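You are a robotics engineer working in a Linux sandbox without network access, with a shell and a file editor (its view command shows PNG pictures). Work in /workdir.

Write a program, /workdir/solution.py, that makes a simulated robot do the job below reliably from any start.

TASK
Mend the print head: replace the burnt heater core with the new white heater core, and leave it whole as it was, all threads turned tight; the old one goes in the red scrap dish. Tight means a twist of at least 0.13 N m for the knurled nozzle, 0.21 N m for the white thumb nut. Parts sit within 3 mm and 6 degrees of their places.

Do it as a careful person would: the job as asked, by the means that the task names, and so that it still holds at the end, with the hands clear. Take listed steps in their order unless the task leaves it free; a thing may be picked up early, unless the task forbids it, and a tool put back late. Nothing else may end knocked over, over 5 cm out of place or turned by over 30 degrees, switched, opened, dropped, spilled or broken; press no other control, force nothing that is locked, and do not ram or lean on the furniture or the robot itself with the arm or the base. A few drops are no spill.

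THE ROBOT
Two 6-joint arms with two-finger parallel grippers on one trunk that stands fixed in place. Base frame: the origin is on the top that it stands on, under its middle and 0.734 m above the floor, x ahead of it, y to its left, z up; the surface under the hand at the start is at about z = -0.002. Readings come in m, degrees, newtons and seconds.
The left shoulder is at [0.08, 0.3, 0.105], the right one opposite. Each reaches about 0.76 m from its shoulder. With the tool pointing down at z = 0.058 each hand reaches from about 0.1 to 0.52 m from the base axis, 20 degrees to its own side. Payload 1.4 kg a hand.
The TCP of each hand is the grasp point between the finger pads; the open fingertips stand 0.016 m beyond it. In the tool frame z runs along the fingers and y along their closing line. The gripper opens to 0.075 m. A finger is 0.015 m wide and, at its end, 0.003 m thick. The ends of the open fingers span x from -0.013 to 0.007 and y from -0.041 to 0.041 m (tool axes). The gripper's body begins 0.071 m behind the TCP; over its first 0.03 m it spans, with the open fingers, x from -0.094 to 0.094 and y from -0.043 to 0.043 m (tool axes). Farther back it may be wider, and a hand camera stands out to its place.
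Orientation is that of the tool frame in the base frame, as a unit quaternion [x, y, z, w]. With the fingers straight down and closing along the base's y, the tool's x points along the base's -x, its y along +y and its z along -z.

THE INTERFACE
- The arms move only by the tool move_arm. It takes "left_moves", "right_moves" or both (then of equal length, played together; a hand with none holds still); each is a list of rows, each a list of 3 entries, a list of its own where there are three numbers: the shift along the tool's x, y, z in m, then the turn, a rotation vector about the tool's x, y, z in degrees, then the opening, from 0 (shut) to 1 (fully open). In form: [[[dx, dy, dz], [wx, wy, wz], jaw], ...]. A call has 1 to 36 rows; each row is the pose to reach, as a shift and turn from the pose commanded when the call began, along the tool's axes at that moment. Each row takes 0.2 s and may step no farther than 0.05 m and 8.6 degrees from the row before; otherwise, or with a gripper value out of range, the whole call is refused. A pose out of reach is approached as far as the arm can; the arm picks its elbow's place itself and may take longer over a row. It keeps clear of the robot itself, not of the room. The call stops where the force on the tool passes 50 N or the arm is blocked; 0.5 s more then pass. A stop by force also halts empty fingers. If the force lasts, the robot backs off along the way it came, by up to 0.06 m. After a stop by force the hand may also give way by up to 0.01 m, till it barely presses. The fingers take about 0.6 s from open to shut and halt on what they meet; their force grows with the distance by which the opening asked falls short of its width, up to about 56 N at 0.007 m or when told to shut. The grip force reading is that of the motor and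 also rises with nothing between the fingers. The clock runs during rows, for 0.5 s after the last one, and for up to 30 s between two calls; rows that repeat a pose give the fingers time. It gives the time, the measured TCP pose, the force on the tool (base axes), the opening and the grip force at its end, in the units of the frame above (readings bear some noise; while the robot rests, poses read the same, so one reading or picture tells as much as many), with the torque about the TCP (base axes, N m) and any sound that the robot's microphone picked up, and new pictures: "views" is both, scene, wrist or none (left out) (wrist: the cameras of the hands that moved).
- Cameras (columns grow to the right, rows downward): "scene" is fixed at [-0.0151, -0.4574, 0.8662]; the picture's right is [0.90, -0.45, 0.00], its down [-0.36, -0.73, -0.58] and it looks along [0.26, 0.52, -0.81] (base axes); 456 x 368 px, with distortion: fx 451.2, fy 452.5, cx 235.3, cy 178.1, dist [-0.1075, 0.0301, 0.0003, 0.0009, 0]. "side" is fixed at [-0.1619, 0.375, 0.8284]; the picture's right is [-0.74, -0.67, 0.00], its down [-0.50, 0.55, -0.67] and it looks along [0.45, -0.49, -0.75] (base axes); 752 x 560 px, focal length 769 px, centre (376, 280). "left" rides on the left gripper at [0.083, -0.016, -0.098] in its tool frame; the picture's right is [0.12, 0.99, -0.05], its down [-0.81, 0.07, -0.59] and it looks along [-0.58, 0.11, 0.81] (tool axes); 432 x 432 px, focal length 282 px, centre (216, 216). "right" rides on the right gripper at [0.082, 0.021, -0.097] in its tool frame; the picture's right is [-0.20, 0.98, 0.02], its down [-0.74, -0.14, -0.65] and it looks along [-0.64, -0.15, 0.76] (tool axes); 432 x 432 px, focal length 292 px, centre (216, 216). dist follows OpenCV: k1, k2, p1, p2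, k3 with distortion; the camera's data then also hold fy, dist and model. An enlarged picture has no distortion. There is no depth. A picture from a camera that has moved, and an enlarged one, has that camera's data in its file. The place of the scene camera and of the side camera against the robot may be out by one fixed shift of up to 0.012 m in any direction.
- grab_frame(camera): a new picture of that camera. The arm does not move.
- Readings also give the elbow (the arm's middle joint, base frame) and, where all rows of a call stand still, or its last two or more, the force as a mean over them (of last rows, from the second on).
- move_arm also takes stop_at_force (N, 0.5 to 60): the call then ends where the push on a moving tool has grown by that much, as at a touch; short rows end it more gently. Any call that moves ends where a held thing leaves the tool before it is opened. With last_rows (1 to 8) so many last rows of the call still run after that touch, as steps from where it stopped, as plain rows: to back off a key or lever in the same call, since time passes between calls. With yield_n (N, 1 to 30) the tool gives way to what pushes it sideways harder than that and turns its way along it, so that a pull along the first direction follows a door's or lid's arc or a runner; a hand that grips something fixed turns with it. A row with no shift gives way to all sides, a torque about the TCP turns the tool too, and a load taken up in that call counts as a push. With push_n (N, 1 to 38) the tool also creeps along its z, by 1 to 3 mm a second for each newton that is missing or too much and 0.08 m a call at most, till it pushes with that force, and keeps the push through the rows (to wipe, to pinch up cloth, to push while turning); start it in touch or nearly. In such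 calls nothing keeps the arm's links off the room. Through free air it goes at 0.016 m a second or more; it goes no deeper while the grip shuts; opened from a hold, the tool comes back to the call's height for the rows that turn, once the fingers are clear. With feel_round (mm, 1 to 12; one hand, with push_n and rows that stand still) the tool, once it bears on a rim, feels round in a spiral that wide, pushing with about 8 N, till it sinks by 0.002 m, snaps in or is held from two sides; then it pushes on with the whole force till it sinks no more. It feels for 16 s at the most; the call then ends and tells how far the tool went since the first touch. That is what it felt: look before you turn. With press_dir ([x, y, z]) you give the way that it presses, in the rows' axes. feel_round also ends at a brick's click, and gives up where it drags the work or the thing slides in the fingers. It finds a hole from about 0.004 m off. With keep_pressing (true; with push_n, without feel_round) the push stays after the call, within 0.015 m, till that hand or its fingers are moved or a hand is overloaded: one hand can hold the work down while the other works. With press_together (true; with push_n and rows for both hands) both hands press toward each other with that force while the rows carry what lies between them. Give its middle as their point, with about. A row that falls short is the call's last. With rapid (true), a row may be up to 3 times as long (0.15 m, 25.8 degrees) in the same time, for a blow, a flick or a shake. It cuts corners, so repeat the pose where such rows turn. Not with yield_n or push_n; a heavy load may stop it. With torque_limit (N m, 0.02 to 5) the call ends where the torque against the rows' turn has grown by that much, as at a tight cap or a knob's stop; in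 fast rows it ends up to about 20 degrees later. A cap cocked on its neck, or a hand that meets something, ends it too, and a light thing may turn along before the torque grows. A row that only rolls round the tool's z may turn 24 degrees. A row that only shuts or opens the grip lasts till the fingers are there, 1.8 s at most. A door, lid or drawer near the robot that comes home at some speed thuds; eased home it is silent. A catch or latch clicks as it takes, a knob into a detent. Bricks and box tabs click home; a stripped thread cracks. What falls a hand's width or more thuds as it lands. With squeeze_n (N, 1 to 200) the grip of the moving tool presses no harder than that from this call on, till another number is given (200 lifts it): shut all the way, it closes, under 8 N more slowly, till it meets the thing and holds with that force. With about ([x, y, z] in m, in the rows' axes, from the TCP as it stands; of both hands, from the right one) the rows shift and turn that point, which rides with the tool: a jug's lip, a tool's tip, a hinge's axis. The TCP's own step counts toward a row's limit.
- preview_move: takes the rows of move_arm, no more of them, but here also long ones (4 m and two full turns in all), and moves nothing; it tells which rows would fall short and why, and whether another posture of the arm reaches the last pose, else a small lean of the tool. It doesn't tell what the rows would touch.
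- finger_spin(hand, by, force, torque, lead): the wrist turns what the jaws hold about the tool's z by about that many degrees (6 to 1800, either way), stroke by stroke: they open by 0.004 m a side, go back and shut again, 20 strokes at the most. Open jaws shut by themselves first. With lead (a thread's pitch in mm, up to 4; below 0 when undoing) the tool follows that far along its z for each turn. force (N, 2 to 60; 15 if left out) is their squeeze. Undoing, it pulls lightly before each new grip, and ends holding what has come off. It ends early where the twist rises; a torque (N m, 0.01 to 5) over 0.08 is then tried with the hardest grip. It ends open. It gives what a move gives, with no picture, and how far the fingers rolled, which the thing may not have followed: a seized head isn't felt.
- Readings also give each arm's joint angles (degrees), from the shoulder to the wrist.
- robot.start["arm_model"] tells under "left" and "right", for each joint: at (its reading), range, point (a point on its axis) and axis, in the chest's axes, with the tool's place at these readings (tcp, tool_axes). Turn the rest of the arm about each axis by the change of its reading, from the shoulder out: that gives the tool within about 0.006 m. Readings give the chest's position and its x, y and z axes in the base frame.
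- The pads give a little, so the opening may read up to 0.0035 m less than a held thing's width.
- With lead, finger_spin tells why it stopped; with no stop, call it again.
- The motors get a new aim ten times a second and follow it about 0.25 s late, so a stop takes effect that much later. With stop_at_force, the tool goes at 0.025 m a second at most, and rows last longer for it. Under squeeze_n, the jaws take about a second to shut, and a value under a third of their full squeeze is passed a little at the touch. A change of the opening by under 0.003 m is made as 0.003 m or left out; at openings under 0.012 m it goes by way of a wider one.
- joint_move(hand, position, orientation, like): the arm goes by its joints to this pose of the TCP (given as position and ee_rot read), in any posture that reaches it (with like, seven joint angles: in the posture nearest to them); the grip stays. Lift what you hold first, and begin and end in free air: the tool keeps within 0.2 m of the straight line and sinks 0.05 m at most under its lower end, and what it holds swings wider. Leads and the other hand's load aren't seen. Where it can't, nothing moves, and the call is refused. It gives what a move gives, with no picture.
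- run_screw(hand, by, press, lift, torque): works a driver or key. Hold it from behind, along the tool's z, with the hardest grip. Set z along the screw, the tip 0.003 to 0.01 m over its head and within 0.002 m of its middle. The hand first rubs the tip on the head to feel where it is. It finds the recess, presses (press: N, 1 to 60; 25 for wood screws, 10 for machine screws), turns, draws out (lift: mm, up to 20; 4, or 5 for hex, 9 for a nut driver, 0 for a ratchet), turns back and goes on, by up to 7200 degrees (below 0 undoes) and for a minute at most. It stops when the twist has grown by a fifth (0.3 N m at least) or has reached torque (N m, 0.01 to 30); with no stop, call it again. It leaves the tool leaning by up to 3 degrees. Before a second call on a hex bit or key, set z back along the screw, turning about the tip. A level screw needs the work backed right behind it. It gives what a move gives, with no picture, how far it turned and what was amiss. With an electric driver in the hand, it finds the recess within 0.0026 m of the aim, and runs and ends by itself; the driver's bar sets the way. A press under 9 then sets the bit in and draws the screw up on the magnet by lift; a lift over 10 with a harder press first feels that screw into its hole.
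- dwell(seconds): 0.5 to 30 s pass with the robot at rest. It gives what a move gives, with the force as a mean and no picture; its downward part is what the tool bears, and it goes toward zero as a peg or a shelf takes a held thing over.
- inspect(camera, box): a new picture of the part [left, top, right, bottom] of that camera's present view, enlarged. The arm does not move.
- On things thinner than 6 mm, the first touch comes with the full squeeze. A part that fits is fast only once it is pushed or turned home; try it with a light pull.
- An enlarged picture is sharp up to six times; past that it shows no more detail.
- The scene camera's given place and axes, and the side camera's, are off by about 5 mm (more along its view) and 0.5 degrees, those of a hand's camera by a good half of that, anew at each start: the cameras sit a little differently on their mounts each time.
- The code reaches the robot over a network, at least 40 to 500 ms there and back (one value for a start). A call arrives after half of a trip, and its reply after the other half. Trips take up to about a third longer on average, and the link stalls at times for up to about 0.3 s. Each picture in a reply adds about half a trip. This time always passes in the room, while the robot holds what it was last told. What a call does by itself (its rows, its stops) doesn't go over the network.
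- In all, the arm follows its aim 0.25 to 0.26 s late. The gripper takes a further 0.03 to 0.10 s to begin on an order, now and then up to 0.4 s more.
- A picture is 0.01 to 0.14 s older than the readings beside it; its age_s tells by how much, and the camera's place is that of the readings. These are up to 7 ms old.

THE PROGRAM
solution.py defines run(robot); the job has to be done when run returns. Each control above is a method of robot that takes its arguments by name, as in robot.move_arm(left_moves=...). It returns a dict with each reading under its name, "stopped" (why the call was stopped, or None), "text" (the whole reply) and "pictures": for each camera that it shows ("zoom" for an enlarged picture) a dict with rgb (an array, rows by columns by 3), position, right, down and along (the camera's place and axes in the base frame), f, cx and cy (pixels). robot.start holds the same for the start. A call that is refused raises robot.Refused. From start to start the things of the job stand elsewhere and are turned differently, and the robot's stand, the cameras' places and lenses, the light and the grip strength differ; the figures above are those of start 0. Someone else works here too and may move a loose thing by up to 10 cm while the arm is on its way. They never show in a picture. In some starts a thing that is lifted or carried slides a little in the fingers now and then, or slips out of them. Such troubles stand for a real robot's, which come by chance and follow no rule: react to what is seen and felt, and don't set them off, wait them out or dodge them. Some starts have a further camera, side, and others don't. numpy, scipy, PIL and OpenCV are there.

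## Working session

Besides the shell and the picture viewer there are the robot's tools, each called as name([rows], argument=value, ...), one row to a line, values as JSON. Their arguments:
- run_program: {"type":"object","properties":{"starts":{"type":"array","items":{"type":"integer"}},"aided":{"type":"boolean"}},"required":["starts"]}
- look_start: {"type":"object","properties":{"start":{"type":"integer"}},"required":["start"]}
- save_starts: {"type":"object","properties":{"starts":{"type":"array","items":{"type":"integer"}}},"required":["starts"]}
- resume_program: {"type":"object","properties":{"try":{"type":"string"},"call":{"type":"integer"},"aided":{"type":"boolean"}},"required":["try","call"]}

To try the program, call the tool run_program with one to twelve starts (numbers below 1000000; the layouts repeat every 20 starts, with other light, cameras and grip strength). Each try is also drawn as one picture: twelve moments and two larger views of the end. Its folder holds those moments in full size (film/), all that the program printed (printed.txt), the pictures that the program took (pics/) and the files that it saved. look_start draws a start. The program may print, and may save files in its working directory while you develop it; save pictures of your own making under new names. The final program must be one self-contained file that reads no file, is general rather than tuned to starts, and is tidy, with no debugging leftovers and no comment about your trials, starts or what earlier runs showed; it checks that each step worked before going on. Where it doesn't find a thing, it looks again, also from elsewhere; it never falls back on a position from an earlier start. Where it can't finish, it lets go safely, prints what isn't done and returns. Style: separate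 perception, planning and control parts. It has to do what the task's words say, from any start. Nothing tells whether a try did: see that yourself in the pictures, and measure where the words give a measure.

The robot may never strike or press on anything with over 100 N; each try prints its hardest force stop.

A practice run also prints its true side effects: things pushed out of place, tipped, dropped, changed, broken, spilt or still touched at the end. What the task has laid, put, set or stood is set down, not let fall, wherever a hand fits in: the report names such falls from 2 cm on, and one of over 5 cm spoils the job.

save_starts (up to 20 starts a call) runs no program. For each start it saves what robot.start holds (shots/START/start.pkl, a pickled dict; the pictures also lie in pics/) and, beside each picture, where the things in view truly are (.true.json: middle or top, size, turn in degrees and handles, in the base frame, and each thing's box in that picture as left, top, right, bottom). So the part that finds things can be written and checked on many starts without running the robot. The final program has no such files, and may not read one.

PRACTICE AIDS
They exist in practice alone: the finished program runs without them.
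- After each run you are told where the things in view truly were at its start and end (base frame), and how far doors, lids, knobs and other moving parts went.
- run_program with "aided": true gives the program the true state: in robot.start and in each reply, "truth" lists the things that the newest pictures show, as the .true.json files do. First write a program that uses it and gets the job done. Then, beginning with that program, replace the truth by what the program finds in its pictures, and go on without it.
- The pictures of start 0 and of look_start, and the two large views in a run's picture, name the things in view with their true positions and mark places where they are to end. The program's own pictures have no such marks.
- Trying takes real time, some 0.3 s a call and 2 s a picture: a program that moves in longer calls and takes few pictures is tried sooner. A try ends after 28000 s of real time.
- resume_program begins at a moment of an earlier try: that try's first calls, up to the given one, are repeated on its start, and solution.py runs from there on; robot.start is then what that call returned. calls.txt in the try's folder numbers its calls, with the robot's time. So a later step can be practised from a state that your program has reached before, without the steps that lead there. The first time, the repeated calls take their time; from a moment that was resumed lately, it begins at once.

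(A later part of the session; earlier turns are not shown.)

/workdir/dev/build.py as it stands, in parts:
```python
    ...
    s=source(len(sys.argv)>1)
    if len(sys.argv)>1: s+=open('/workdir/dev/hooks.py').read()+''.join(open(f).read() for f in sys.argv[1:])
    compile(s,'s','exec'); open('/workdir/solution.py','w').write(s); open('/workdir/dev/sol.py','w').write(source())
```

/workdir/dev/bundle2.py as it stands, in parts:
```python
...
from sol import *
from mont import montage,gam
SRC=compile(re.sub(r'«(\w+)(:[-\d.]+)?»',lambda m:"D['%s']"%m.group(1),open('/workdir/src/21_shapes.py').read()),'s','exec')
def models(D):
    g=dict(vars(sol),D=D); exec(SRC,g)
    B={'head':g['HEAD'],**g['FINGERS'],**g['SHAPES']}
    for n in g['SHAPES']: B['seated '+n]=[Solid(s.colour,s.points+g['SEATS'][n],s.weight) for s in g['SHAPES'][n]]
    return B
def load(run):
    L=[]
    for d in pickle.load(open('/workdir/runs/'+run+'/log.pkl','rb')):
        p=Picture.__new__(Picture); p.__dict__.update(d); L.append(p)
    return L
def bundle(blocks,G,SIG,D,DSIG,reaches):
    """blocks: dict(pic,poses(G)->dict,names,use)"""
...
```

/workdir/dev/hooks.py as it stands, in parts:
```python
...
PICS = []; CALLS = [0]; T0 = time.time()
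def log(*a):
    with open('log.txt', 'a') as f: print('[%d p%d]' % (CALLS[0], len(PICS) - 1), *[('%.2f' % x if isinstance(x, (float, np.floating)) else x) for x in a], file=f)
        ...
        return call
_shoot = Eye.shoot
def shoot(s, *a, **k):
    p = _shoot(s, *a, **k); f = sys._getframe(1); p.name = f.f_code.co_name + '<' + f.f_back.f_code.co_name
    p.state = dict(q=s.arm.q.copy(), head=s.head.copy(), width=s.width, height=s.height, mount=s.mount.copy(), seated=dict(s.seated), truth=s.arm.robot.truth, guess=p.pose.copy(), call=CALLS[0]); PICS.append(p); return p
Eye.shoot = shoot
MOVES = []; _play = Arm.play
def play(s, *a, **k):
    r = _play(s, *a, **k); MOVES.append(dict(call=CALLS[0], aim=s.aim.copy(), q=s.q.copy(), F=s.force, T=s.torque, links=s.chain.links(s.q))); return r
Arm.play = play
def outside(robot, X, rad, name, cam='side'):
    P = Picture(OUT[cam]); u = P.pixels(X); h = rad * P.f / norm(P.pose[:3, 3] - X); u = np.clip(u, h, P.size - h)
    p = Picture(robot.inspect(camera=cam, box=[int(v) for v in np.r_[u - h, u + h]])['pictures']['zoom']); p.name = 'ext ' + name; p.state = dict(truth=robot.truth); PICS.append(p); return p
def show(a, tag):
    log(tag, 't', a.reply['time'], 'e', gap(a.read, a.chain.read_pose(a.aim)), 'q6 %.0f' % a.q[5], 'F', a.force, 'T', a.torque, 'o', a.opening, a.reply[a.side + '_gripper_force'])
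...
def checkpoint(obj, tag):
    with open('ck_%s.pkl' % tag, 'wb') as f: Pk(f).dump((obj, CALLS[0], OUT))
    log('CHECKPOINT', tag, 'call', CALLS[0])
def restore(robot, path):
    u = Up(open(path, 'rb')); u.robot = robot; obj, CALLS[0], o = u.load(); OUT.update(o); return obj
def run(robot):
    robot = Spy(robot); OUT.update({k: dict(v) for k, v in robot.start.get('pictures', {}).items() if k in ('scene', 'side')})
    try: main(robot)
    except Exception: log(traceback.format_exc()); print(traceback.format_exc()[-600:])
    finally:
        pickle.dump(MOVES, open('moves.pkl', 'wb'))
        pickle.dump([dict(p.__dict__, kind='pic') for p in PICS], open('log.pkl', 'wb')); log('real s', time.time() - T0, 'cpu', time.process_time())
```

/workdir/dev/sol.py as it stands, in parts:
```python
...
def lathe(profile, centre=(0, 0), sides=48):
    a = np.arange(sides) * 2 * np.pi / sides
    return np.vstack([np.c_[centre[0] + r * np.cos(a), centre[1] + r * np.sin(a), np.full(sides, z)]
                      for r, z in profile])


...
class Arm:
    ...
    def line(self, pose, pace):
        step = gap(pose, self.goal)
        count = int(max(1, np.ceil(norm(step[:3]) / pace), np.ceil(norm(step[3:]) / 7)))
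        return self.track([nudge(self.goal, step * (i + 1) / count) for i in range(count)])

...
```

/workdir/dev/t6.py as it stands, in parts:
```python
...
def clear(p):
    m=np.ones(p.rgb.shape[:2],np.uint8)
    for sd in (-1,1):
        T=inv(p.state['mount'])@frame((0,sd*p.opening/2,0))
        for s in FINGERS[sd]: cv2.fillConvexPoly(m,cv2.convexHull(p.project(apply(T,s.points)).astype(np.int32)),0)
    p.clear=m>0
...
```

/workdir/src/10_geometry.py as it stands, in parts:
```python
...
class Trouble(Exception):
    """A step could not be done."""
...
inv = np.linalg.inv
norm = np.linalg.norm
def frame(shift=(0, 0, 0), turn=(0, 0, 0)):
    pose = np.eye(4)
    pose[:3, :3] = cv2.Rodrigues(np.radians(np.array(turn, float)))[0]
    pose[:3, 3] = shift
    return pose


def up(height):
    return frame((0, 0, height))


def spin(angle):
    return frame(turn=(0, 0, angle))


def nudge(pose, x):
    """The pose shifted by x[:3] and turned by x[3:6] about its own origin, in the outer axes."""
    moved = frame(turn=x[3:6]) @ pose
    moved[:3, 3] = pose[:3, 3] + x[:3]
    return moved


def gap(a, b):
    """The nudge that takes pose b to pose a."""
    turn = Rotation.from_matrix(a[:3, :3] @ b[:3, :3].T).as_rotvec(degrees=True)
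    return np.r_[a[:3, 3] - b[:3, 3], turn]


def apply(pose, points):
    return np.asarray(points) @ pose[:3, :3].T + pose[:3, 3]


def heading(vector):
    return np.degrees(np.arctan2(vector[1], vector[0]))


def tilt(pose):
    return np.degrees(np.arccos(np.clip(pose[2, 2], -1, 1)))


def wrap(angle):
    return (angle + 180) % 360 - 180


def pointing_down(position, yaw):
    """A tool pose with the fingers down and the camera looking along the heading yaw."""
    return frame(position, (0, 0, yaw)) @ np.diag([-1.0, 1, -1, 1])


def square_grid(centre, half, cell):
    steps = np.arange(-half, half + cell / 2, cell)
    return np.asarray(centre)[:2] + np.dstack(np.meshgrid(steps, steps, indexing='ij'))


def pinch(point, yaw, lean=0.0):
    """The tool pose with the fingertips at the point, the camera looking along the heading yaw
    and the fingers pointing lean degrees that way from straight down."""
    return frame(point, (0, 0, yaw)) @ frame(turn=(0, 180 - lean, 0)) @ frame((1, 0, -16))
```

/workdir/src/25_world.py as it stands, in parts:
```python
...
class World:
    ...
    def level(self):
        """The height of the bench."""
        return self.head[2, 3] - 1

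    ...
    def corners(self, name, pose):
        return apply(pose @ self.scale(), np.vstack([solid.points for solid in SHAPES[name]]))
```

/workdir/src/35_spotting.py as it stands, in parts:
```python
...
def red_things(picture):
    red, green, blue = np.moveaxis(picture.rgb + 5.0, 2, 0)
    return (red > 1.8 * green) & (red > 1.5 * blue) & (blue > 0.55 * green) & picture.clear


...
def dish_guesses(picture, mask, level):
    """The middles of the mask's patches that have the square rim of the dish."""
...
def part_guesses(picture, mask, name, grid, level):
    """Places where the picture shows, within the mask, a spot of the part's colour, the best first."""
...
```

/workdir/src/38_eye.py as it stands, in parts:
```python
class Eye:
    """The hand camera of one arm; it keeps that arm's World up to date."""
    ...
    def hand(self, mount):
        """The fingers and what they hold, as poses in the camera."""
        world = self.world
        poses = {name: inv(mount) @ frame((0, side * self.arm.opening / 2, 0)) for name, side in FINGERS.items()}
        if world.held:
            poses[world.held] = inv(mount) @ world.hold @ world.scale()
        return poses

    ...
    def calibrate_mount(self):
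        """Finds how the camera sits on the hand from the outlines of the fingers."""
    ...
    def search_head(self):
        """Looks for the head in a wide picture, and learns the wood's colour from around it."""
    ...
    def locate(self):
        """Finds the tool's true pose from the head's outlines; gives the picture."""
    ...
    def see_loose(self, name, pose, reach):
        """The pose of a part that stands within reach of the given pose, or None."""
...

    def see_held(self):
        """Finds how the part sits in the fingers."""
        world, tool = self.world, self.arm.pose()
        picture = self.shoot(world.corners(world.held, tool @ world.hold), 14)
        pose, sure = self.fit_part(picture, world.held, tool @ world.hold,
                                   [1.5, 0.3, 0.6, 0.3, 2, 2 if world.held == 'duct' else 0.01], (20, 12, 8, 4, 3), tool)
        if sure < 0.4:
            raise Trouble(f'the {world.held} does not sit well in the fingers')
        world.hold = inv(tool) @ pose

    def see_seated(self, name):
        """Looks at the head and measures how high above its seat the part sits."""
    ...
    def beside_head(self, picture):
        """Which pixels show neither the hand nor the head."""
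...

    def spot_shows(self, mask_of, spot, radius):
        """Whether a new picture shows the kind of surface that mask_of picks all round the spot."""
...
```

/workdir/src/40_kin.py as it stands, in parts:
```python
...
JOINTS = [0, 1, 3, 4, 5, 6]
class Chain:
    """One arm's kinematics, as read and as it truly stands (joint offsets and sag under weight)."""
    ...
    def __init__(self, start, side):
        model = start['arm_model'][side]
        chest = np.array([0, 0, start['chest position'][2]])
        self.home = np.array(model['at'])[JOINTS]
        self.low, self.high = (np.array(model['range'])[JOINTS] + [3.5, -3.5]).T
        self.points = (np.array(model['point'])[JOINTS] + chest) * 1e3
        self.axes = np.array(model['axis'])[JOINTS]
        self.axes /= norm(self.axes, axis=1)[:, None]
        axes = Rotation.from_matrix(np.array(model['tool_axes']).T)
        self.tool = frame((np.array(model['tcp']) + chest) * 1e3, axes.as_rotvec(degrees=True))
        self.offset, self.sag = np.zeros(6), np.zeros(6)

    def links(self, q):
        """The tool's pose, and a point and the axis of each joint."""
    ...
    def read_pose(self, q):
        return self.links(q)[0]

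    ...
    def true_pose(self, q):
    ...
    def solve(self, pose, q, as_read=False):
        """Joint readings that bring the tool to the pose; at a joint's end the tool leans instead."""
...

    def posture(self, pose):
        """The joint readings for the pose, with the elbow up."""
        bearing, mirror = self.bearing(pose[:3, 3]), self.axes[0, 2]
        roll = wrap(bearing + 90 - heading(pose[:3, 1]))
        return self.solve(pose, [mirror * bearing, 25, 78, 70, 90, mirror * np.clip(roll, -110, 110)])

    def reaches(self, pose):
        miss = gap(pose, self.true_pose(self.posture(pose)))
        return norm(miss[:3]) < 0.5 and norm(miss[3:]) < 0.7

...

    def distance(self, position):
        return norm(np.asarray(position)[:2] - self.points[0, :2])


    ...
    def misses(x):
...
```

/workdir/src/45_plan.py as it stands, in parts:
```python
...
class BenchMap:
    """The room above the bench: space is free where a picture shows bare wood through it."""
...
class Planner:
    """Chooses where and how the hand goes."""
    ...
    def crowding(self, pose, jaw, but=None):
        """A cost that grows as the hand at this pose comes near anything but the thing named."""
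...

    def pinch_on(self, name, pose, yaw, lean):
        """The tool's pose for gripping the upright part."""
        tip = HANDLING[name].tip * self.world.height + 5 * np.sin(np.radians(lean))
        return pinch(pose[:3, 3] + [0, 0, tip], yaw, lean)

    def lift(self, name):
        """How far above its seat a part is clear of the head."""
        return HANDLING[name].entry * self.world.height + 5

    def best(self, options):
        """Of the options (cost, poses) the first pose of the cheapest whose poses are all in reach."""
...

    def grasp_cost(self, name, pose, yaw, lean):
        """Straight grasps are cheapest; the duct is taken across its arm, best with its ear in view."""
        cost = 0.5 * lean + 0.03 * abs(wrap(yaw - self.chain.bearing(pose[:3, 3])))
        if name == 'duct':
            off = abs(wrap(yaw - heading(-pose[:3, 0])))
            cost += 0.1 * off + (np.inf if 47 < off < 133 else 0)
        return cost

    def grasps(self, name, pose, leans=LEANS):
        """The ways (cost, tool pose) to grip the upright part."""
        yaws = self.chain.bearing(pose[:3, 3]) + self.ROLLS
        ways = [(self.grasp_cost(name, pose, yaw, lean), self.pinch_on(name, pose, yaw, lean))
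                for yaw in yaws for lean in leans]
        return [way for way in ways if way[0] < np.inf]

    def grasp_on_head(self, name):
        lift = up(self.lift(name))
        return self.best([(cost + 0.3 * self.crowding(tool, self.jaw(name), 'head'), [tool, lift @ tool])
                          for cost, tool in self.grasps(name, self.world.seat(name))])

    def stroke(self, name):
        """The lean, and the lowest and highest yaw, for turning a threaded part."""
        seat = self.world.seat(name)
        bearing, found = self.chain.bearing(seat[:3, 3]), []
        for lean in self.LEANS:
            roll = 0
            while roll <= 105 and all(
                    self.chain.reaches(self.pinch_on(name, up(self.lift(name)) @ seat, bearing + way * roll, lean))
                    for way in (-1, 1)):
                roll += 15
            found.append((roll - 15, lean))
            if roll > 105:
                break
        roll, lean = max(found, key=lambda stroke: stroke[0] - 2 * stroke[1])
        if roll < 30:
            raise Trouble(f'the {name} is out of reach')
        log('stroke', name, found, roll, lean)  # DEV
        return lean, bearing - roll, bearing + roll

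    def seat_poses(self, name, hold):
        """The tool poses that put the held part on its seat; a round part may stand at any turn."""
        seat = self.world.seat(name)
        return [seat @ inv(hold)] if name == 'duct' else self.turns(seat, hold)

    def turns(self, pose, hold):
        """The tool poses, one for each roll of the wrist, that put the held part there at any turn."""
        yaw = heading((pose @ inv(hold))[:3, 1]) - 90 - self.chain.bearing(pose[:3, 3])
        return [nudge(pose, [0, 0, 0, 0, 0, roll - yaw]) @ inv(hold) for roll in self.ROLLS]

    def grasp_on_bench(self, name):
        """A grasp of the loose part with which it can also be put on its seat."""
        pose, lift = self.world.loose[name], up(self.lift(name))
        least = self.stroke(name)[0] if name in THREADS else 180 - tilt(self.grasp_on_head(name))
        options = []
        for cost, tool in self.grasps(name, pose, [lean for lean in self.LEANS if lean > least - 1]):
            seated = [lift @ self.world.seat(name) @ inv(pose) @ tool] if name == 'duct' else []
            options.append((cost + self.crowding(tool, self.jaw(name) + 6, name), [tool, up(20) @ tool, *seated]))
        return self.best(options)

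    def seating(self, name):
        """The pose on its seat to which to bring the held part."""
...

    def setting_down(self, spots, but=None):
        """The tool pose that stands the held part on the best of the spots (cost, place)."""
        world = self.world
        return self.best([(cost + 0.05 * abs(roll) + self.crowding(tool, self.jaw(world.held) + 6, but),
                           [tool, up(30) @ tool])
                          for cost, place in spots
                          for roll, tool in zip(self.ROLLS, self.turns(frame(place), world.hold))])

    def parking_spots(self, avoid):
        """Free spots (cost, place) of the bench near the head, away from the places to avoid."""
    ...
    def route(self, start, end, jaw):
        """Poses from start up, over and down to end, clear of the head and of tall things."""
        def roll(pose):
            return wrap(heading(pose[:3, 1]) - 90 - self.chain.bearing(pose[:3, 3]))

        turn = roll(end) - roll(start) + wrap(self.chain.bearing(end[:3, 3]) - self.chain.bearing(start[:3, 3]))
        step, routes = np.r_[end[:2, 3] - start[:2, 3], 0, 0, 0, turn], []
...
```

```bash
cd /workdir && python3 - <<'E'
s=open('src/40_kin.py').read()
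old=s[s.index("    def posture("):s.index("    def reaches(")]
s=s.replace(old,'''    def posture(self, pose):
        """The joint readings for the pose, with the elbow up."""
        roll = np.clip(-self.inward * self.roll(pose), -110, 110)
        return self.solve(pose, [self.inward * self.bearing(pose[:3, 3]), 25, 78, 70, 90, roll])

''')
s=s.replace('''    def distance(self, position):''','''    def roll(self, pose):
        """How far the hand is turned from looking straight away from the shoulder."""
        return wrap(heading(pose[:3, 1]) - 90 - self.bearing(pose[:3, 3]))

    def distance(self, position):''')
s=s.replace("        self.offset, self.sag = np.zeros(6), np.zeros(6)\n","        self.inward = np.sign(self.axes[0, 2])\n        self.offset, self.sag = np.zeros(6), np.zeros(6)\n")
open('src/40_kin.py','w').write(s)

s=open('src/45_plan.py').read()
a=s.index("    def pinch_on("); b=s.index("    def lift(")
s=s[:a]+'''    def lookouts(self):
        """The views (inward bearing, wrist angle) from aloft that cover the bench around the head."""
        head = self.chain.inward * self.chain.bearing(self.world.top())
        return ([(bearing, 114) for bearing in (-35, 0, 35, 70) if abs(bearing - head) < 70]
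                + [(bearing, -114) for bearing in (70, 35, 0) if abs(bearing - head) < 45])

    def viewpoint(self, roll, height):
        """A tool pose this high above the head from which the camera sees all of it."""
        top = self.world.top()
        bearing, short = self.chain.bearing(top), max(0.0, 0.4 * (self.chain.distance(top) - 340))
        return pinch(top + apply(spin(bearing), (-short, 0, height)), bearing + roll)

    def pinch_on(self, name, pose, roll, lean):
        """The tool's pose for gripping the upright part."""
        tip = HANDLING[name].tip * self.world.height + 5 * np.sin(np.radians(lean))
        return pinch(pose[:3, 3] + [0, 0, tip], self.chain.bearing(pose[:3, 3]) + roll, lean)

'''+s[b:]
a=s.index("    def grasp_cost("); b=s.index("    def grasp_on_head(")
s=s[:a]+'''    def grasps(self, name, pose, leans=LEANS):
        """The ways (cost, tool pose) to grip the upright part.  Straight ones are cheapest; the duct
        is gripped across its arm, best with its ear toward the camera."""
        ways = []
        for roll in self.ROLLS:
            off = abs(wrap(self.chain.bearing(pose[:3, 3]) + roll - heading(-pose[:3, 0]))) * (name == 'duct')
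            if not 47 < off < 133:
                ways += [(0.5 * lean + 0.03 * abs(roll) + 0.1 * off, self.pinch_on(name, pose, roll, lean))
                         for lean in leans]
        return ways

'''+s[b:]
a=s.index("    def stroke("); b=s.index("    def setting_down(")
s=s[:a]+'''    def stroke(self, name):
        """How far to roll either way, and how far to lean, for turning a threaded part."""
        raised, strokes = up(self.lift(name)) @ self.world.seat(name), []
        for lean in self.LEANS:
            roll = 0
            while roll <= 105 and all(self.chain.reaches(self.pinch_on(name, raised, way * roll, lean))
                                      for way in (-1, 1)):
                roll += 15
            strokes.append((roll - 15, lean))
            if roll > 105:
                break
        roll, lean = max(strokes, key=lambda stroke: stroke[0] - 2 * stroke[1])
        if roll < 30:
            raise Trouble(f'the {name} is out of reach')
        log('stroke', name, strokes, roll, lean)  # DEV
        return roll, lean

    def turns(self, pose):
        """The tool poses, one for each roll, that put the held part there at whatever turn."""
        back = inv(self.world.hold)
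        now = self.chain.roll(pose @ back)
        return [nudge(pose, [0, 0, 0, 0, 0, roll - now]) @ back for roll in self.ROLLS]

    def grasp_on_bench(self, name):
        """A grasp of the loose part with which it can also be put on its seat."""
        pose, lift = self.world.loose[name], up(self.lift(name))
        least = self.stroke(name)[1] if name in THREADS else 180 - tilt(self.grasp_on_head(name))
        options = []
        for cost, tool in self.grasps(name, pose, [lean for lean in self.LEANS if lean > least - 1]):
            seated = [lift @ self.world.seat(name) @ inv(pose) @ tool] if name == 'duct' else []
            options.append((cost + self.crowding(tool, self.jaw(name), name), [tool, up(20) @ tool, *seated]))
        return self.best(options)

    def seating(self, name):
        """The pose on its seat to which to bring the held part; a round part may stand at any turn."""
        seat, hold = self.world.seat(name), self.world.hold
        options = []
        for tool in [seat @ inv(hold)] if name == 'duct' else self.turns(seat):
            roll = self.chain.roll(tool)
            cost = -roll if name in THREADS else 0.1 * abs(roll) + self.crowding(tool, self.jaw(name), 'head')
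            options.append((cost, [tool, up(self.lift(name) - 5) @ tool]))
        return seat if name == 'duct' else self.best(options) @ hold

'''+s[b:]
s=s.replace('''        seat, hold = self.world.seat(name), self.world.hold
        options = []
        for tool in [seat @ inv(hold)] if name == 'duct' else self.turns(seat):''','''        seat, options = self.world.seat(name), []
        if name == 'duct':
            return seat
        for tool in self.turns(seat):''').replace("return seat if name == 'duct' else self.best(options) @ hold","return self.best(options) @ self.world.hold")
s=s.replace("self.turns(frame(place), world.hold))","self.turns(frame(place)))").replace("self.jaw(world.held) + 6","self.jaw(world.held)")
s=s.replace('''        def roll(pose):
            return wrap(heading(pose[:3, 1]) - 90 - self.chain.bearing(pose[:3, 3]))

        turn = roll(end) - roll(start) + wrap(self.chain.bearing(end[:3, 3]) - self.chain.bearing(start[:3, 3]))''','''        chain = self.chain
        turn = chain.roll(end) - chain.roll(start) + wrap(chain.bearing(end[:3, 3]) - chain.bearing(start[:3, 3]))''')
open('src/45_plan.py','w').write(s)
E
cat > src/50_arm.py <<'E'
# ======================================================================================
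# Control: one arm
# ======================================================================================

class Arm:
    """Plays joint paths as rows of move_arm and keeps the commanded joints (aim) in step."""

    WIDE = 75.0
    ALOFT = 380.0
    STIFFNESS = np.array([1.45, 1.45, 1.45, 0.17, 0.17, 0.17])  # N m a degree

    def __init__(self, robot, side):
        self.robot, self.side, self.chain = robot, side, Chain(robot.start, side)
        self.take(robot.start)
        self.aim, self.jaw = self.q.copy(), min(self.opening, self.WIDE)
        self.forget_bias()

    def take(self, reply):
        def read(name):
            return np.array(reply[f'{self.side}_{name}'], float)
        self.read = frame(read('position') * 1e3, Rotation.from_quat(read('ee_rot')).as_rotvec(degrees=True))
        self.q = self.chain.solve(self.read, read('joint angles')[JOINTS], as_read=True)
        self.force = read('mean force' if f'{self.side}_mean force' in reply else 'wrist_force')
        self.torque, self.opening, self.text = read('torque'), float(read('opening')) * 1e3, reply.get('text', '')
        self.reply = reply  # DEV

    def forget_bias(self):
        """bias is how far the tool was last seen from where the calibration puts it, trim how much
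        farther than its goal it has to be sent."""
        self.bias, self.trim, self.goal = np.zeros(6), np.zeros(6), self.chain.true_pose(self.aim)

    def correct(self, tool):
        self.bias = gap(tool, self.chain.true_pose(self.q))

    def pose(self):
        """Where the tool is by the joint readings and the last look."""
        return nudge(self.chain.true_pose(self.q), self.bias)

    def lag(self):
        """How far the tool is held off its goal."""
        return gap(self.pose(), self.goal)

    def twist(self):
        """The torque against a clockwise turn, from its reading and from how far the wrist gives."""
        give = gap(self.read, self.chain.read_pose(self.aim))[5]
        return (self.torque[2] + 0.125 * give) / 2

    def play(self, path, jaws=None, **options):
        """Runs the joint path, with an opening for each point of it."""
        path, jaws = list(path), [self.jaw] * len(path) if jaws is None else list(jaws)
        while path:
            back, steps = inv(self.chain.read_pose(self.aim)), [np.zeros(6)]
            for q in path[:36]:
                step = gap(back @ self.chain.read_pose(q), np.eye(4))
                if norm(step[3:] - steps[-1][3:]) > 180:
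                    step[3:] *= 1 - 360 / norm(step[3:])
                steps.append(step)
            rows = [[(step[:3] / 1e3).tolist(), step[3:].tolist(), float(np.clip(jaw / self.WIDE, 0, 1))]
                    for step, jaw in zip(steps[1:], jaws)]
            strides = norm(np.diff(steps, axis=0).reshape(-1, 2, 3), axis=2)
            rapid = {'rapid': True} if (strides > [48, 8.3]).any() else {}
            reply = self.robot.move_arm(**{f'{self.side}_moves': rows}, **rapid, **options)
            self.take(reply)
            self.aim, self.jaw = path[len(rows) - 1], jaws[len(rows) - 1]
            del path[:len(rows)], jaws[:len(rows)]
            if reply['stopped'] or 'out of reach' in self.text:
                self.aim, self.goal, self.trim = self.q.copy(), self.pose(), np.zeros(6)
                raise Trouble(f"a move was cut short ({reply['stopped'] or 'out of reach'})")

    def follow(self, poses, jaws=None, shake=0.0):
        """Goes through the poses, one a row; a dying shake at the end lets the joints' friction go."""
        path = [self.aim]
        for pose in poses:
            path.append(self.chain.solve(nudge(pose, self.trim - self.bias), path[-1]))
        if shake:
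            swing = shake * np.array([0.6, 1, -1, 1, 1, 1])
            path += [path[-1] + swing * (1 - i / 8) * (-1) ** i for i in range(9)]
        self.goal = poses[-1]
        self.play(path[1:], jaws and (jaws + jaws[-1:] * len(path))[:len(path) - 1])

    def move(self, pose, pace=20, shake=0.0):
        self.follow(line(self.goal, pose, pace) + [pose], shake=shake)

    def settle(self, pose, within=0.7):
        """Brings the tool to the pose as nearly as its friction lets it."""
        for _ in range(3):
            self.move(pose, 8, shake=0.7)
            miss = self.lag()[:3]
            if norm(miss) < within:
                return
            if norm(miss) > 7:
                raise Trouble('something is in the way of the hand')
            self.trim[:3] -= 0.7 * miss

    def relax(self):
        """Stops pushing against whatever holds the tool."""
        self.trim = np.zeros(6)
        self.move(self.pose())

    def push(self, force):
        """Bears straight down with about this force, without tipping the soft wrist."""
        tool, points, axes = self.chain.links(self.q)
        torques = np.cross(axes, tool[:3, 3] - points) @ [0, 0, -force] / 1e3
        self.swing(self.chain.solve(nudge(self.goal, self.trim - self.bias), self.q) + torques / self.STIFFNESS, 0.2)

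    def grip(self, jaw, **options):
        self.play([self.aim] * 2, [jaw] * 2, **options)

    def swing(self, q, speed=1.0):
        """Goes straight, joint by joint, to the readings q."""
        count = int(max(abs(q - self.aim) / [7, 5, 5, 5, 7, 16]) / speed) + 1
        self.play([*np.linspace(self.aim, q, count + 1)[1:], q])

    def high_over(self, place):
        """The leaning pose, above everything on the bench, from which the hand comes down to a place."""
        bearing, reach = self.chain.bearing(place), np.clip(self.chain.distance(place), 230, 340)
        return pinch(self.chain.points[0] * [1, 1, 0] + apply(spin(bearing), (reach, 0, self.ALOFT)), bearing, 45)

    def is_aloft(self):
        return self.goal[2, 3] > self.ALOFT - 50

    def rise(self):
        if not self.is_aloft():
            self.move(up(max(0.0, 160 - self.goal[2, 3])) @ self.goal)
            self.move(self.high_over(self.goal[:3, 3]), 30)

    def swing_aloft(self, q):
        """Swings to q; the hand hangs lowest halfway through a roll, so the arm is raised there."""
        if abs(q[5] - self.aim[5]) > 60:
            self.swing((q + self.aim) / 2 - [0, 0, 12, 0, 0, 0])
        self.swing(q)
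        self.forget_bias()

    def look_out(self, bearing, wrist):
        """Holds the camera high over the bench, at an inward bearing from the shoulder."""
        self.rise()
        self.swing_aloft(np.array([bearing, -25, 75, 84, 90, wrist], float))

    def come_down(self, pose):
        self.swing_aloft(self.chain.posture(self.high_over(pose[:3, 3])))
        self.move(pose)


E
python3 - <<'E'
s=open('/workdir/src/10_geometry.py').read()
a=s.index("def pointing_down("); b=s.index("def square_grid(")
s=s[:a]+'''def line(start, end, pace):
    """Poses from start (left out) to end, at most pace apart."""
    step = gap(end, start)
    count = int(max(norm(step[:3]) / pace, norm(step[3:]) / 7)) + 1
    return [nudge(start, step * (i + 1) / count) for i in range(count)]


'''+s[b:]
open('/workdir/src/10_geometry.py','w').write(s)
E
cat > src/60_worker.py <<'E'
# ======================================================================================
# Control: the skills of the arm that does the work
# ======================================================================================

class Worker:
    LIGHT, FIRM, HARDEST = 12, 40, 200  # squeezes; under the light one the fingers slip on a seated thread

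    def __init__(self, eye):
        self.eye, self.arm, self.world = eye, eye.arm, eye.world
        self.plan = Planner(self.arm.chain, self.world)
        self.drags = [0.05]  # the twist that the wrist's own friction shows

    # ---- Looking round

    def study_head(self):
        """Calibrates the camera and the arm from close views all round the head."""
        arm, eye = self.arm, self.eye
        arm.grip(60)
        arm.come_down(self.plan.viewpoint(0, 55))
        mounted, good = eye.calibrate_mount(), 0
        if not eye.study_head(self.world.head, [10, 10, 10, 2, 2, 3, 4], (40, 30, 20, 12, 8, 5, 3, 3), 25):
            raise Trouble('the head is not to be seen from close by')
        for roll in (50, 100, 0, -50, -100):
            arm.move(self.plan.viewpoint(roll, 25), shake=1.0)
            mounted = mounted or eye.calibrate_mount()
            good += eye.study_head(self.world.head, [5, 5, 5, 1.5, 1.5, 1.5, 0.5], (24, 16, 10, 6, 3, 3))
        log('misses', arm.chain.misses.round(1).tolist())  # DEV
        if not mounted or good < 3:
            raise Trouble('the hand camera could not be calibrated')

    def survey(self, lost=None):
        """Maps the bench from aloft, and finds the dish and the lost part."""
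        arm, eye, world = self.arm, self.eye, self.world
        pictures, dishes = [], []
        arm.rise()
        arm.grip(0)
        for view in self.plan.lookouts():
            arm.look_out(*view)
            picture = eye.shoot()
            pictures.append(picture)
            dishes += dish_guesses(picture, red_things(picture) & eye.beside_head(picture), world.level())
            if lost and lost not in world.loose:
                eye.search_part(picture, lost)
        self.plan.map = BenchMap(pictures, arm.chain.points[0], world)
        dishes = np.array([dish for dish in dishes if arm.chain.distance(dish) < 650])
        log('dishes', dishes.round().tolist(), 'wood', eye.wood)  # DEV
        if len(dishes):
            agree = norm(dishes[:, None] - dishes, axis=2) < 25
            world.dish = dishes[agree[agree.sum(1).argmax()]].mean(0)
        if world.dish is None or (lost and lost not in world.loose):
            raise Trouble(f"the {'dish' if world.dish is None else lost} is not to be found")

    # ---- Moving and gripping

    def travel(self, pose, jaw=None):
        """Goes up, over and down to the pose; the fingers go to jaw once they are up."""
        arm, jaw = self.arm, self.arm.jaw if jaw is None else jaw
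        if arm.is_aloft():
            arm.come_down(up(max(0.0, self.world.top()[2] + 60 - pose[2, 3])) @ pose)
        poses, jaws, arm.trim = [arm.goal], None, np.zeros(6)
        for corner in self.plan.route(arm.goal, pose, max(jaw, arm.opening)):
            poses += line(poses[-1], corner, 22) + [corner]
            jaws = jaws or [arm.jaw] * len(poses) + [jaw]
        arm.follow(poses, jaws)
        if norm(arm.lag()[:3]) > 12:
            raise Trouble('something is in the way of the hand')
        if self.world.held and not self.feels(self.world.held):
            raise Trouble(f'the {self.world.held} slipped out of the fingers')

    def feels(self, name):
        """Whether the fingers stand as far apart as the part is wide; the cover is soft."""
        width = HANDLING[name].width * self.world.width
        return (0.4 * width if name == 'cover' else width - 3.5) < self.arm.opening < width + 2.5

    def close_on(self, name, squeeze):
        self.arm.grip(0, squeeze_n=squeeze)
        if not self.feels(name):
            raise Trouble(f'the fingers missed the {name}')

    def carry(self, name, pose):
        """Notes that the part, at this pose, now goes with the hand."""
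        world = self.world
        world.seated.pop(name, None)
        world.loose.pop(name, None)
        world.held, world.hold = name, inv(self.arm.pose()) @ pose
        world.hold[1, 3] = 0

    def let_go(self, name, lift):
        self.arm.grip(self.plan.jaw(name))
        self.world.held = None
        self.arm.move(up(lift) @ self.arm.goal, 8)

    def back_off(self):
        """After trouble: keeps hold only of a part that is free, and lifts the hand clear."""
        arm, world = self.arm, self.world
        if not (world.held and self.feels(world.held)):
            world.held = None
            arm.grip(arm.opening + 8)
        arm.relax()
        if world.head is not None:
            arm.move(up(max(0.0, world.top()[2] + 50 - arm.goal[2, 3])) @ arm.goal, 8)

    # ---- On the bench

    def fetch(self, name):
        """Finds the loose part, again and again on the way down, and picks it up."""
        arm, eye, world = self.arm, self.eye, self.world
        if name not in world.loose:
            self.survey(name)
        tool = self.plan.grasp_on_bench(name)
        grasp = inv(world.loose[name]) @ tool
        self.travel(up(50) @ tool, self.plan.jaw(name))
        for reach, height in ((45, 25), (12, 0), (5, 0), (5, 0)):
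            expected = world.loose.pop(name)
            seen = eye.see_loose(name, expected, reach)
            if seen is None:
                raise Trouble(f'the {name} is not where it was')
            world.loose[name] = seen
            if norm(gap(seen, expected)[:3]) > 20:
                raise Trouble(f'the {name} has been moved')
            log('fetch', seen[:3, 3], 'level', world.level(), 'miss', gap(seen @ grasp, arm.pose()))  # DEV
            if norm(gap(seen @ grasp, arm.pose())[:3]) < 1.2:
                break
            arm.settle(up(height) @ seen @ grasp, 1 + height)
        self.close_on(name, HANDLING[name].squeeze)
        self.carry(name, world.loose[name])
        arm.move(up(25) @ arm.goal, 6)
        eye.see_held()

    def set_down(self, tool):
        """Lowers the held part toward the tool pose until it stands, and lets go."""
        arm, world = self.arm, self.world
        name = world.held
        arm.move(up(12) @ tool)
        free = arm.lag()[2]
        for height in range(4, -20, -4):
            arm.move(up(height) @ tool, 3)
            if arm.lag()[2] - free > 2.5:
                break
        else:
            raise Trouble(f'nothing bears the {name} where it was to stand')
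        log('set down', name, gap(arm.pose(), tool))  # DEV
        if gap(arm.pose(), tool)[2] > 8:
            raise Trouble(f'something lies where the {name} was to stand')
        arm.relax()
        pose = arm.pose() @ world.hold
        world.loose[name] = frame(pose[:3, 3], (0, 0, heading(pose[:3, 0])))
        self.let_go(name, 25)

    def park(self):
        """Stands the held part on a free spot of the bench."""
        world, taken = self.world, []
        for _ in range(4):
            tool = self.plan.setting_down(self.plan.parking_spots(taken))
            taken.append((tool @ world.hold)[:3, 3])
            self.travel(up(110) @ tool)
            if self.eye.spot_shows(bare_wood, taken[-1], 25):
                return self.set_down(tool)
        raise Trouble(f'there is no free spot for the {world.held}')

    def scrap(self):
        """Stands the held part in the dish."""
        world = self.world
        for _ in range(3):
            away = np.r_[world.dish - world.top()[:2], 0]
            middle = np.r_[world.dish, world.level() + 4]
            tool = self.plan.setting_down([(0, middle), (5, middle + 8 * away / norm(away))], 'dish')
            self.travel(up(110) @ tool)
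            if self.eye.spot_shows(red_things, middle, 27):
                return self.set_down(tool)
            self.survey()
        raise Trouble('the dish is not to be found')

    # ---- On the head

    def reach_seated(self, name, grasp):
        """Brings the open fingers round the seated part; grasp is the tool's pose if it sits fully home."""
        self.travel(up(self.plan.lift(name) + 8) @ grasp, self.plan.jaw(name))
        self.eye.locate()
        self.arm.move(up(8) @ grasp, 8)
        self.line_up(name, grasp)

    def line_up(self, name, grasp):
        for _ in range(3):
            tool = up(self.eye.see_seated(name)) @ grasp
            miss = norm(gap(self.arm.pose(), tool)[:3])
            log('line up', name, self.world.seated[name], gap(self.arm.pose(), tool), 'bias', self.arm.bias)  # DEV
            if miss > 1:
                self.arm.settle(tool, 1)
            if miss < 2.5:
                self.arm.goal = tool
                return
        raise Trouble(f'the fingers do not line up with the {name}')

    def turn(self, name, angle, rise=0.0, press=0.0):
        """Turns the gripped part about its stud, as far as the arm can follow."""
        axis, count, poses = self.world.seat(name), int(abs(angle) / 15.1) + 1, []
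        for t in np.arange(1, count + 1) / count:
            pose = up(rise * t) @ axis @ spin(angle * t) @ inv(axis) @ self.arm.goal
            if poses and not self.arm.chain.reaches(pose):
                break
            poses.append(pose)
        self.arm.follow([up(-press) @ pose for pose in poses] + poses[-1:])

    def turn_back(self, name, roll, lean):
        """Lets go of the threaded part, and brings the open fingers round it again at another roll."""
        arm, pose = self.arm, up(self.world.seated[name]) @ self.world.seat(name)
        now = arm.chain.roll(arm.goal)
        arc = [self.plan.pinch_on(name, up(12) @ pose, r, lean)
               for r in np.linspace(now, roll, int(abs(roll - now) / 22) + 2)]
        poses = [arm.goal] * 2 + line(arm.goal, arc[0], 15) + arc[1:] + arc[-1:] * 2
        arm.follow(poses + [up(-6) @ arc[-1], up(-12) @ arc[-1]], [arm.jaw, self.plan.jaw(name)])

    def comes_free(self):
        """Pulls lightly on the gripped part, and leaves it lifted if it follows."""
        arm, tool, height = self.arm, self.arm.goal, self.arm.pose()[2, 3]
        for pull, least in ((7, 1.0), (15, 6.0)):
            arm.move(up(pull) @ tool, 8)
            log('pull', pull, arm.pose()[2, 3] - height)  # DEV
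            if arm.pose()[2, 3] - height < least:
                arm.goal = tool
                return False
        return True

    def unscrew(self, name):
        world, (roll, lean) = self.world, self.plan.stroke(name)
        grasp = self.plan.pinch_on(name, world.seat(name), -roll, lean)
        self.reach_seated(name, grasp)
        first = world.seated[name]
        for _ in range(int(2600 / roll)):
            self.close_on(name, HARDEST if world.seated[name] < first + 0.3 else HANDLING[name].squeeze)
            hold = inv(self.arm.pose()) @ up(world.seated[name]) @ world.seat(name)
            self.turn(name, 2 * roll, THREADS[name].pitch * roll / 180)
            if self.comes_free():
                return self.carry(name, self.arm.pose() @ hold)
            self.turn_back(name, -roll, lean)
            self.drags.append(self.arm.twist())
            self.line_up(name, grasp)
        raise Trouble(f'the {name} does not come off its thread')

    def pull_off(self, name):
        arm, world = self.arm, self.world
        self.reach_seated(name, self.plan.grasp_on_head(name))
        self.close_on(name, self.FIRM)
        tool, hold = arm.goal, inv(arm.pose()) @ up(world.seated[name]) @ world.seat(name)
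        for pull in range(8, 75, 6):
            arm.move(up(pull) @ tool, 4)
            log('pull', pull, gap(arm.pose(), tool), arm.force, arm.opening)  # DEV
            if gap(arm.pose(), tool)[2] > self.plan.lift(name) - 5:
                self.carry(name, arm.pose() @ hold)
                return arm.grip(0, squeeze_n=HANDLING[name].squeeze)
        raise Trouble(f'the {name} does not come off')

    def take_off(self, name):
        (self.unscrew if name in THREADS else self.pull_off)(name)
        if not self.feels(name):
            raise Trouble(f'the {name} slipped out of the fingers')
        self.arm.move(up(12) @ self.arm.goal, 6)
        self.eye.see_held()

    def slide_on(self, tool, start, end):
        """Lowers the held part from start to end above the tool pose, stirring it where it catches."""
        arm = self.arm
        for height in np.linspace(start - 9, end - 5, int((start - end) / 7) + 2):
            arm.move(up(height) @ tool, 2.5)
            for radius in (1.5, 3, 4.5, None):
                log('slide', height, gap(arm.pose(), tool), arm.force)  # DEV
                if gap(arm.pose(), tool)[2] < max(height + 3.5, end + 1.8):
                    break
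                if radius is None:
                    raise Trouble(f'the {self.world.held} does not go on')
                ring = lathe([(radius, height - radius)], sides=8)
                arm.follow([frame(shift) @ tool for shift in ring] + [up(height - radius) @ tool])
        return gap(arm.pose(), tool)[2]

    def put_on(self, name):
        """Puts the held part on its seat, and a threaded one on the start of its thread."""
        arm, eye, world = self.arm, self.eye, self.world
        seat, lift = self.plan.seating(name), self.plan.lift(name)
        self.travel(up(lift + 8) @ seat @ inv(world.hold))
        for _ in range(4):
            eye.locate()
            eye.see_held()
            tool = seat @ inv(world.hold)
            log('hover', gap(arm.pose(), up(lift) @ tool), 'bias', arm.bias)  # DEV
            if norm(gap(arm.pose(), up(lift) @ tool)[:3] * [1, 1, 0.3]) < 0.7:
                break
            arm.settle(up(lift) @ tool, 0.6)
        height = self.slide_on(tool, lift, THREADS[name].rest if name in THREADS else 0.0)
        arm.goal = up(height) @ tool
        if name in THREADS:
            self.turn(name, -105 - arm.chain.roll(tool), press=4)
        arm.relax()
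        self.let_go(name, 0)
        world.seated[name] = height
        eye.see_seated(name)

    def press_home(self, name):
        """Presses on top of the part with the fingertips until it snaps in."""
        arm, world = self.arm, self.world
        grasp = self.plan.grasp_on_head(name)
        tall = np.ptp(world.corners(name, np.eye(4))[:, 2]) - HANDLING[name].tip * world.height
        touch = up(tall + world.seated[name]) @ grasp
        self.travel(up(8) @ touch, 14 * world.width)
        self.eye.locate()
        arm.settle(up(3) @ touch)
        arm.move(touch)
        for force in range(6, 39, 4):
            arm.push(force)
            log('push', force, arm.lag(), arm.force)  # DEV
            if 'snap' in arm.text or norm(arm.lag()[:2]) > 5:
                break
        arm.push(0)
        arm.move(up(10) @ touch)
        arm.grip(self.plan.jaw(name))
        self.eye.see_seated(name)

    def tighten(self, name, least_roll):
        """Turns the gripped part on by small steps; True once it is tight."""
        arm, wanted, twists = self.arm, THREADS[name].twist, [0.0]
        while arm.chain.roll(arm.goal) > least_roll + 10:
            self.turn(name, -np.clip((wanted - twists[-1]) / 0.02, 2, 8))
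            twists.append(arm.twist() - np.median(self.drags))
            log('tighten', arm.chain.roll(arm.goal), twists[-1], arm.torque, arm.lag(), arm.force)  # DEV
            if np.mean(twists[-2:]) > wanted:
                return True
            if len(twists) > 5 and max(twists[-2:]) < 0.06:
                break
        return False

    def screw_down(self, name):
        """Runs the part down with a grip that slips once it is seated, then tightens it."""
        arm, world, (roll, lean) = self.arm, self.world, self.plan.stroke(name)
        grasp = self.plan.pinch_on(name, world.seat(name), roll, lean)
        self.reach_seated(name, grasp)
        lead, heights, snug = THREADS[name].pitch * roll / 180, [np.inf] * 2, False
        for _ in range(int(3000 / roll)):
            heights.append(world.seated[name])
            if snug or heights[-3] - heights[-1] < lead / 2:
                self.close_on(name, HARDEST)
                if self.tighten(name, -roll):
                    self.let_go(name, 12)
                    return self.eye.see_seated(name)
                heights, snug = [np.inf] * 2, False
            else:
                self.close_on(name, self.LIGHT)
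                self.turn(name, -2 * roll, -lead, press=4 * (heights[-1] > THREADS[name].rest - 2))
                snug = arm.twist() - np.median(self.drags) > 0.07
                log('run down', arm.twist(), np.median(self.drags), arm.torque, arm.lag())  # DEV
            self.turn_back(name, roll, lean)
            self.line_up(name, grasp)
        raise Trouble(f'the {name} does not get tight')


E
cat > src/70_job.py <<'E'
# ======================================================================================
# The job
# ======================================================================================

class Job:
    """The steps of the repair.  Each goes by what is known to be so, and so can be tried again."""

    def __init__(self, robot):
        self.robot = robot
        self.eyes = [Eye(Arm(robot, side)) for side in ('right', 'left')]
        self.worker = None

    def steps(self):
        yield 'find the print head', self.find_head, ()
        yield 'study the print head', self.study_head, ()
        yield 'find the dish and the new core', self.survey, ()
        for name in ('nut', 'duct', 'cover', 'nozzle'):
            yield f'take off the {name}', self.remove, (name,)
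        yield 'put the old core in the dish', self.scrap, ('old core',)
        for name in ('new core', 'nozzle', 'cover', 'duct', 'nut'):
            yield f'fit the {name}', self.install, (name,)

    def find_head(self):
        """Each arm in turn looks out over the bench between the arms; the nearer one gets the work."""
        for eye in self.eyes:
            eye.arm.rise()
            eye.arm.grip(0)
            eye.arm.look_out(eye.arm.aim[0], 0)
        for eye, other in zip(self.eyes, self.eyes[::-1]):
            for view in ((eye.arm.aim[0], 114), (35, 114), (70, 114), (70, -114), (35, -114)):
                eye.arm.look_out(*view)
                eye.search_head()
            if len(eye.views) > 1:
                place = eye.world.top()
                if eye.arm.chain.distance(place) < other.arm.chain.distance(place) + 50:
                    self.worker = Worker(eye)
                    return
        raise Trouble('the print head is not to be found')

    def study_head(self):
        self.worker.arm.rise()
        self.worker.study_head()

    def survey(self):
        self.worker.survey('new core')

    def remove(self, name):
        worker, world = self.worker, self.worker.world
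        if name in world.seated:
            worker.take_off(name)
        if world.held != name and name not in world.loose:
            worker.fetch(name)
        if world.held == name:
            worker.park()

    def scrap(self, name):
        worker, world = self.worker, self.worker.world
        if name in world.seated:
            worker.take_off(name)
        if world.held != name:
            worker.fetch(name)
        worker.scrap()

    def install(self, name):
        worker, world = self.worker, self.worker.world
        if name not in world.seated:
            if world.held != name:
                worker.fetch(name)
            worker.put_on(name)
        if name in THREADS:
            worker.screw_down(name)
        elif name == 'cover':
            worker.press_home(name)
        if world.seated[name] > 1.8:
            worker.take_off(name)
            raise Trouble(f'the {name} does not go home')

    def attempt(self, action, arguments):
        for tries_left in range(4, -1, -1):
            try:
                return action(*arguments)
            except (Trouble, self.robot.Refused):
                log('TROUBLE', traceback.format_exc()[-400:])  # DEV
                if not tries_left:
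                    raise
                if self.worker:
                    self.worker.back_off()

    def withdraw(self):
        """Sets down what the hand still holds and lifts it clear."""
        if self.worker:
            self.worker.back_off()
            if self.worker.world.held:
                self.worker.park()
            self.worker.arm.rise()


def run(robot):
    job = Job(robot)
    steps = list(job.steps())
    try:
        while steps:
            log('STEP', steps[0][0]); checkpoint(job, str(13 - len(steps)))  # DEV
            job.attempt(*steps[0][1:])
            del steps[0]
    except (Trouble, robot.Refused) as trouble:
        print(f"Stopped: {trouble}.  Not done: {'; '.join(step[0] for step in steps)}.")
    try:
        job.attempt(job.withdraw, ())
    except (Trouble, robot.Refused) as trouble:
        print(f'The hand could not be cleared: {trouble}.')
E
python3 - <<'E'
s=open('/workdir/src/38_eye.py').read()
s=s.replace('''    def see_held(self):''','''    def search_part(self, picture, name):
        """Looks closer at the spots of a wide picture that might be the part."""
        world, grid = self.world, square_grid(self.arm.chain.points[0], 640, 2.5)
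        for place in part_guesses(picture, self.beside_head(picture), name, grid, world.level())[:3]:
            log('guess', place)  # DEV
            pose = self.see_loose(name, frame((*place, world.level())), 25)
            if pose is not None:
                world.loose[name] = pose
                return

    def see_held(self):''')
open('/workdir/src/38_eye.py','w').write(s)
h=open('/workdir/dev/hooks.py').read()
a=h.index("_shoot = Eye.shoot"); b=h.index("def show(")
h=h[:a]+'''_shoot = Eye.shoot
def shoot(s, *a, **k):
    p = _shoot(s, *a, **k); f = sys._getframe(1); p.name = f.f_code.co_name + '<' + f.f_back.f_code.co_name + '<' + f.f_back.f_back.f_code.co_name; w = s.world
    p.state = dict(q=s.arm.q.copy(), head=w.head, width=w.width, height=w.height, mount=s.mount.copy(), seated=dict(w.seated), loose=dict(w.loose), held=w.held, hold=w.hold, dish=w.dish, truth=s.arm.robot.truth, guess=p.pose.copy(), call=CALLS[0], side=s.arm.side, wood=s.wood); p.opening = s.arm.opening; PICS.append(p); return p
Eye.shoot = shoot
MOVES = []; _play = Arm.play
def play(s, *a, **k):
    _play(s, *a, **k); MOVES.append(dict(call=CALLS[0], aim=s.aim.copy(), q=s.q.copy(), F=s.force, T=s.torque, o=s.opening, t=s.reply['time'], pose=s.pose(), goal=s.goal))
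Arm.play = play
'''+h[b:]
h=h.replace("def run(robot):\n","main = run\ndef run(robot):\n").replace("pickle.dump([dict(p.__dict__, kind='pic') for p in PICS]","pickle.dump([dict(p.__dict__, kind='pic', woody=np.packbits(p.woody), clear=np.packbits(p.clear)) for p in PICS]")
h=h.replace("    log('CHECKPOINT', tag, 'call', CALLS[0])","    log('CHECKPOINT', tag, 'call', CALLS[0], 't', MOVES and MOVES[-1]['t'])\n    if tag == STOP: raise SystemError('stop')\nSTOP = None")
h=h.replace("    except Exception: log","    except SystemError: pass\n    except Exception: log")
open('/workdir/dev/hooks.py','w').write(h)
b=open('/workdir/dev/bundle2.py').read()
b=b.replace("p.__dict__.update(d); L.append(p)","p.__dict__.update(d); L.append(p)\n        for k in ('woody','clear'):\n            if k in d: setattr(p,k,np.unpackbits(d[k])[:p.rgb[...,0].size].reshape(p.rgb.shape[:2])>0)")
b=b.replace("B={'head':g['HEAD'],**g['FINGERS'],**g['SHAPES']}\n    for n in g['SHAPES']:","B=dict(g['SHAPES'])\n    for n in g['SEATS']:").replace("from mont import","sol.log=lambda *a:None\nfrom mont import")
open('/workdir/dev/bundle2.py','w').write(b)
E
echo "STOP='3'" > dev/stop3.py; : > dev/full.py; python3 dev/build.py dev/stop3.py && python3 -c "import solution"; df -h /workdir | tail -1; nproc; free -g | head -2
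```

```text
/dev/vda        252G  2.1G   80G   3% /
2
               total        used        free      shared  buff/cache   available
Mem:               3           0           3           0           0           3
```

run_program(starts=[1,13], aided=true)

```text
start 1: the program ran to its end; ended at 118 s after 64 calls; force stops 0; side effects: none; picture: runs/021_start1/film.png
truly, at the start (base frame, m): white heater core middle [0.306, 0.015, -0.001], turned -44.0 degrees; black fan duct middle [0.208, -0.076, 0.076], turned -101.0 degrees; silicone cover middle [0.21, -0.064, 0.079], turned -101.0 degrees; white thumb nut middle [0.202, -0.101, 0.087], turned -101.0 degrees; red scrap dish top [0.174, -0.195, -0.003], turned -103.0 degrees; fan bracket middle [0.379, 0.226, 0.002], turned 2.0 degrees; yellow thumb nut middle [0.257, 0.278, 0.0], turned -90.0 degrees; print head leaflet middle [0.516, -0.156, 0.119], turned -96.0 degrees; control board leaflet middle [0.588, 0.316, 0.119], turned -101.0 degrees; blue heat sink middle [0.222, 0.372, 0.006], turned -106.0 degrees; blue heat sink middle [0.208, 0.327, 0.006], turned -106.0 degrees; stepper driver middle [0.347, 0.479, -0.002], turned -134.0 degrees; heat sink strip middle [0.227, 0.395, -0.003], turned -106.0 degrees; blue heat sink middle [0.235, 0.417, 0.006], turned -106.0 degrees; stepper driver middle [0.435, 0.495, -0.002], turned -143.0 degrees; yellow thumb nut middle [0.201, 0.204, 0.0], turned -86.0 degrees
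truly, at the end (base frame, m): white heater core middle [0.306, 0.015, -0.001], turned -44.0 degrees; black fan duct middle [0.208, -0.076, 0.076], turned -101.0 degrees; knurled nozzle middle [0.21, -0.064, 0.086], turned -171.0 degrees; silicone cover middle [0.21, -0.064, 0.079], turned -101.0 degrees; white thumb nut middle [0.202, -0.101, 0.087], turned -101.0 degrees; red scrap dish top [0.174, -0.195, -0.003], turned -103.0 degrees; blue heat sink middle [0.208, 0.327, 0.006], turned -106.0 degrees; yellow thumb nut middle [0.257, 0.278, 0.0], turned -90.0 degrees; blue heat sink middle [0.222, 0.372, 0.006], turned -106.0 degrees; blue heat sink middle [0.235, 0.417, 0.006], turned -106.0 degrees; yellow thumb nut middle [0.201, 0.204, 0.0], turned -86.0 degrees; heat sink strip middle [0.227, 0.395, -0.003], turned -106.0 degrees; fan bracket middle [0.379, 0.226, 0.002], turned 2.0 degrees; blue heat sink middle [0.248, 0.462, 0.006], turned -106.0 degrees; print head leaflet middle [0.516, -0.156, 0.119], turned -96.0 degrees; red honeycomb divider middle [0.16, -0.463, 0.15], turned -46.0 degrees

start 13: the program ran to its end; ended at 81 s after 67 calls; force stops 0; side effects: none; picture: runs/021_start13/film.png
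truly, at the start (base frame, m): white heater core middle [0.53, 0.095, -0.003], turned 100.0 degrees; black fan duct middle [0.455, 0.079, 0.076], turned 174.0 degrees; knurled nozzle middle [0.467, 0.079, 0.086], turned -101.0 degrees; silicone cover middle [0.467, 0.079, 0.079], turned 174.0 degrees; white thumb nut middle [0.429, 0.083, 0.088], turned -9.0 degrees; red scrap dish top [0.345, 0.207, -0.005], turned -169.0 degrees; print head leaflet middle [0.387, -0.16, 0.123], turned -179.0 degrees; red scrap dish middle [0.345, 0.207, 0.002], turned -169.0 degrees; fan bracket middle [0.745, -0.067, -0.001], turned -111.0 degrees; yellow thumb nut middle [0.744, 0.041, -0.003], turned -159.0 degrees
truly, at the end (base frame, m): white heater core middle [0.53, 0.095, -0.003], turned 100.0 degrees; black fan duct middle [0.455, 0.079, 0.076], turned 174.0 degrees; knurled nozzle middle [0.467, 0.079, 0.086], turned -101.0 degrees; silicone cover middle [0.467, 0.079, 0.079], turned 174.0 degrees; white thumb nut middle [0.429, 0.083, 0.088], turned -9.0 degrees; red scrap dish top [0.345, 0.207, -0.005], turned -169.0 degrees; red scrap dish middle [0.345, 0.207, 0.002], turned -169.0 degrees; print head leaflet middle [0.387, -0.16, 0.123], turned -179.0 degrees
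Stopped: a move was cut short (stopped in row 5 (right hand): the arm was blocked; the commanded pose is now the measured one).  Not done: find the print head; study the print head; find the dish and the new core; take off the nut; take off the duct; take off the cover; take off the nozzle; put the old core in the dish; fit the new core; fit the nozzle; fit the cover; fit the duct; fit the nut.
```

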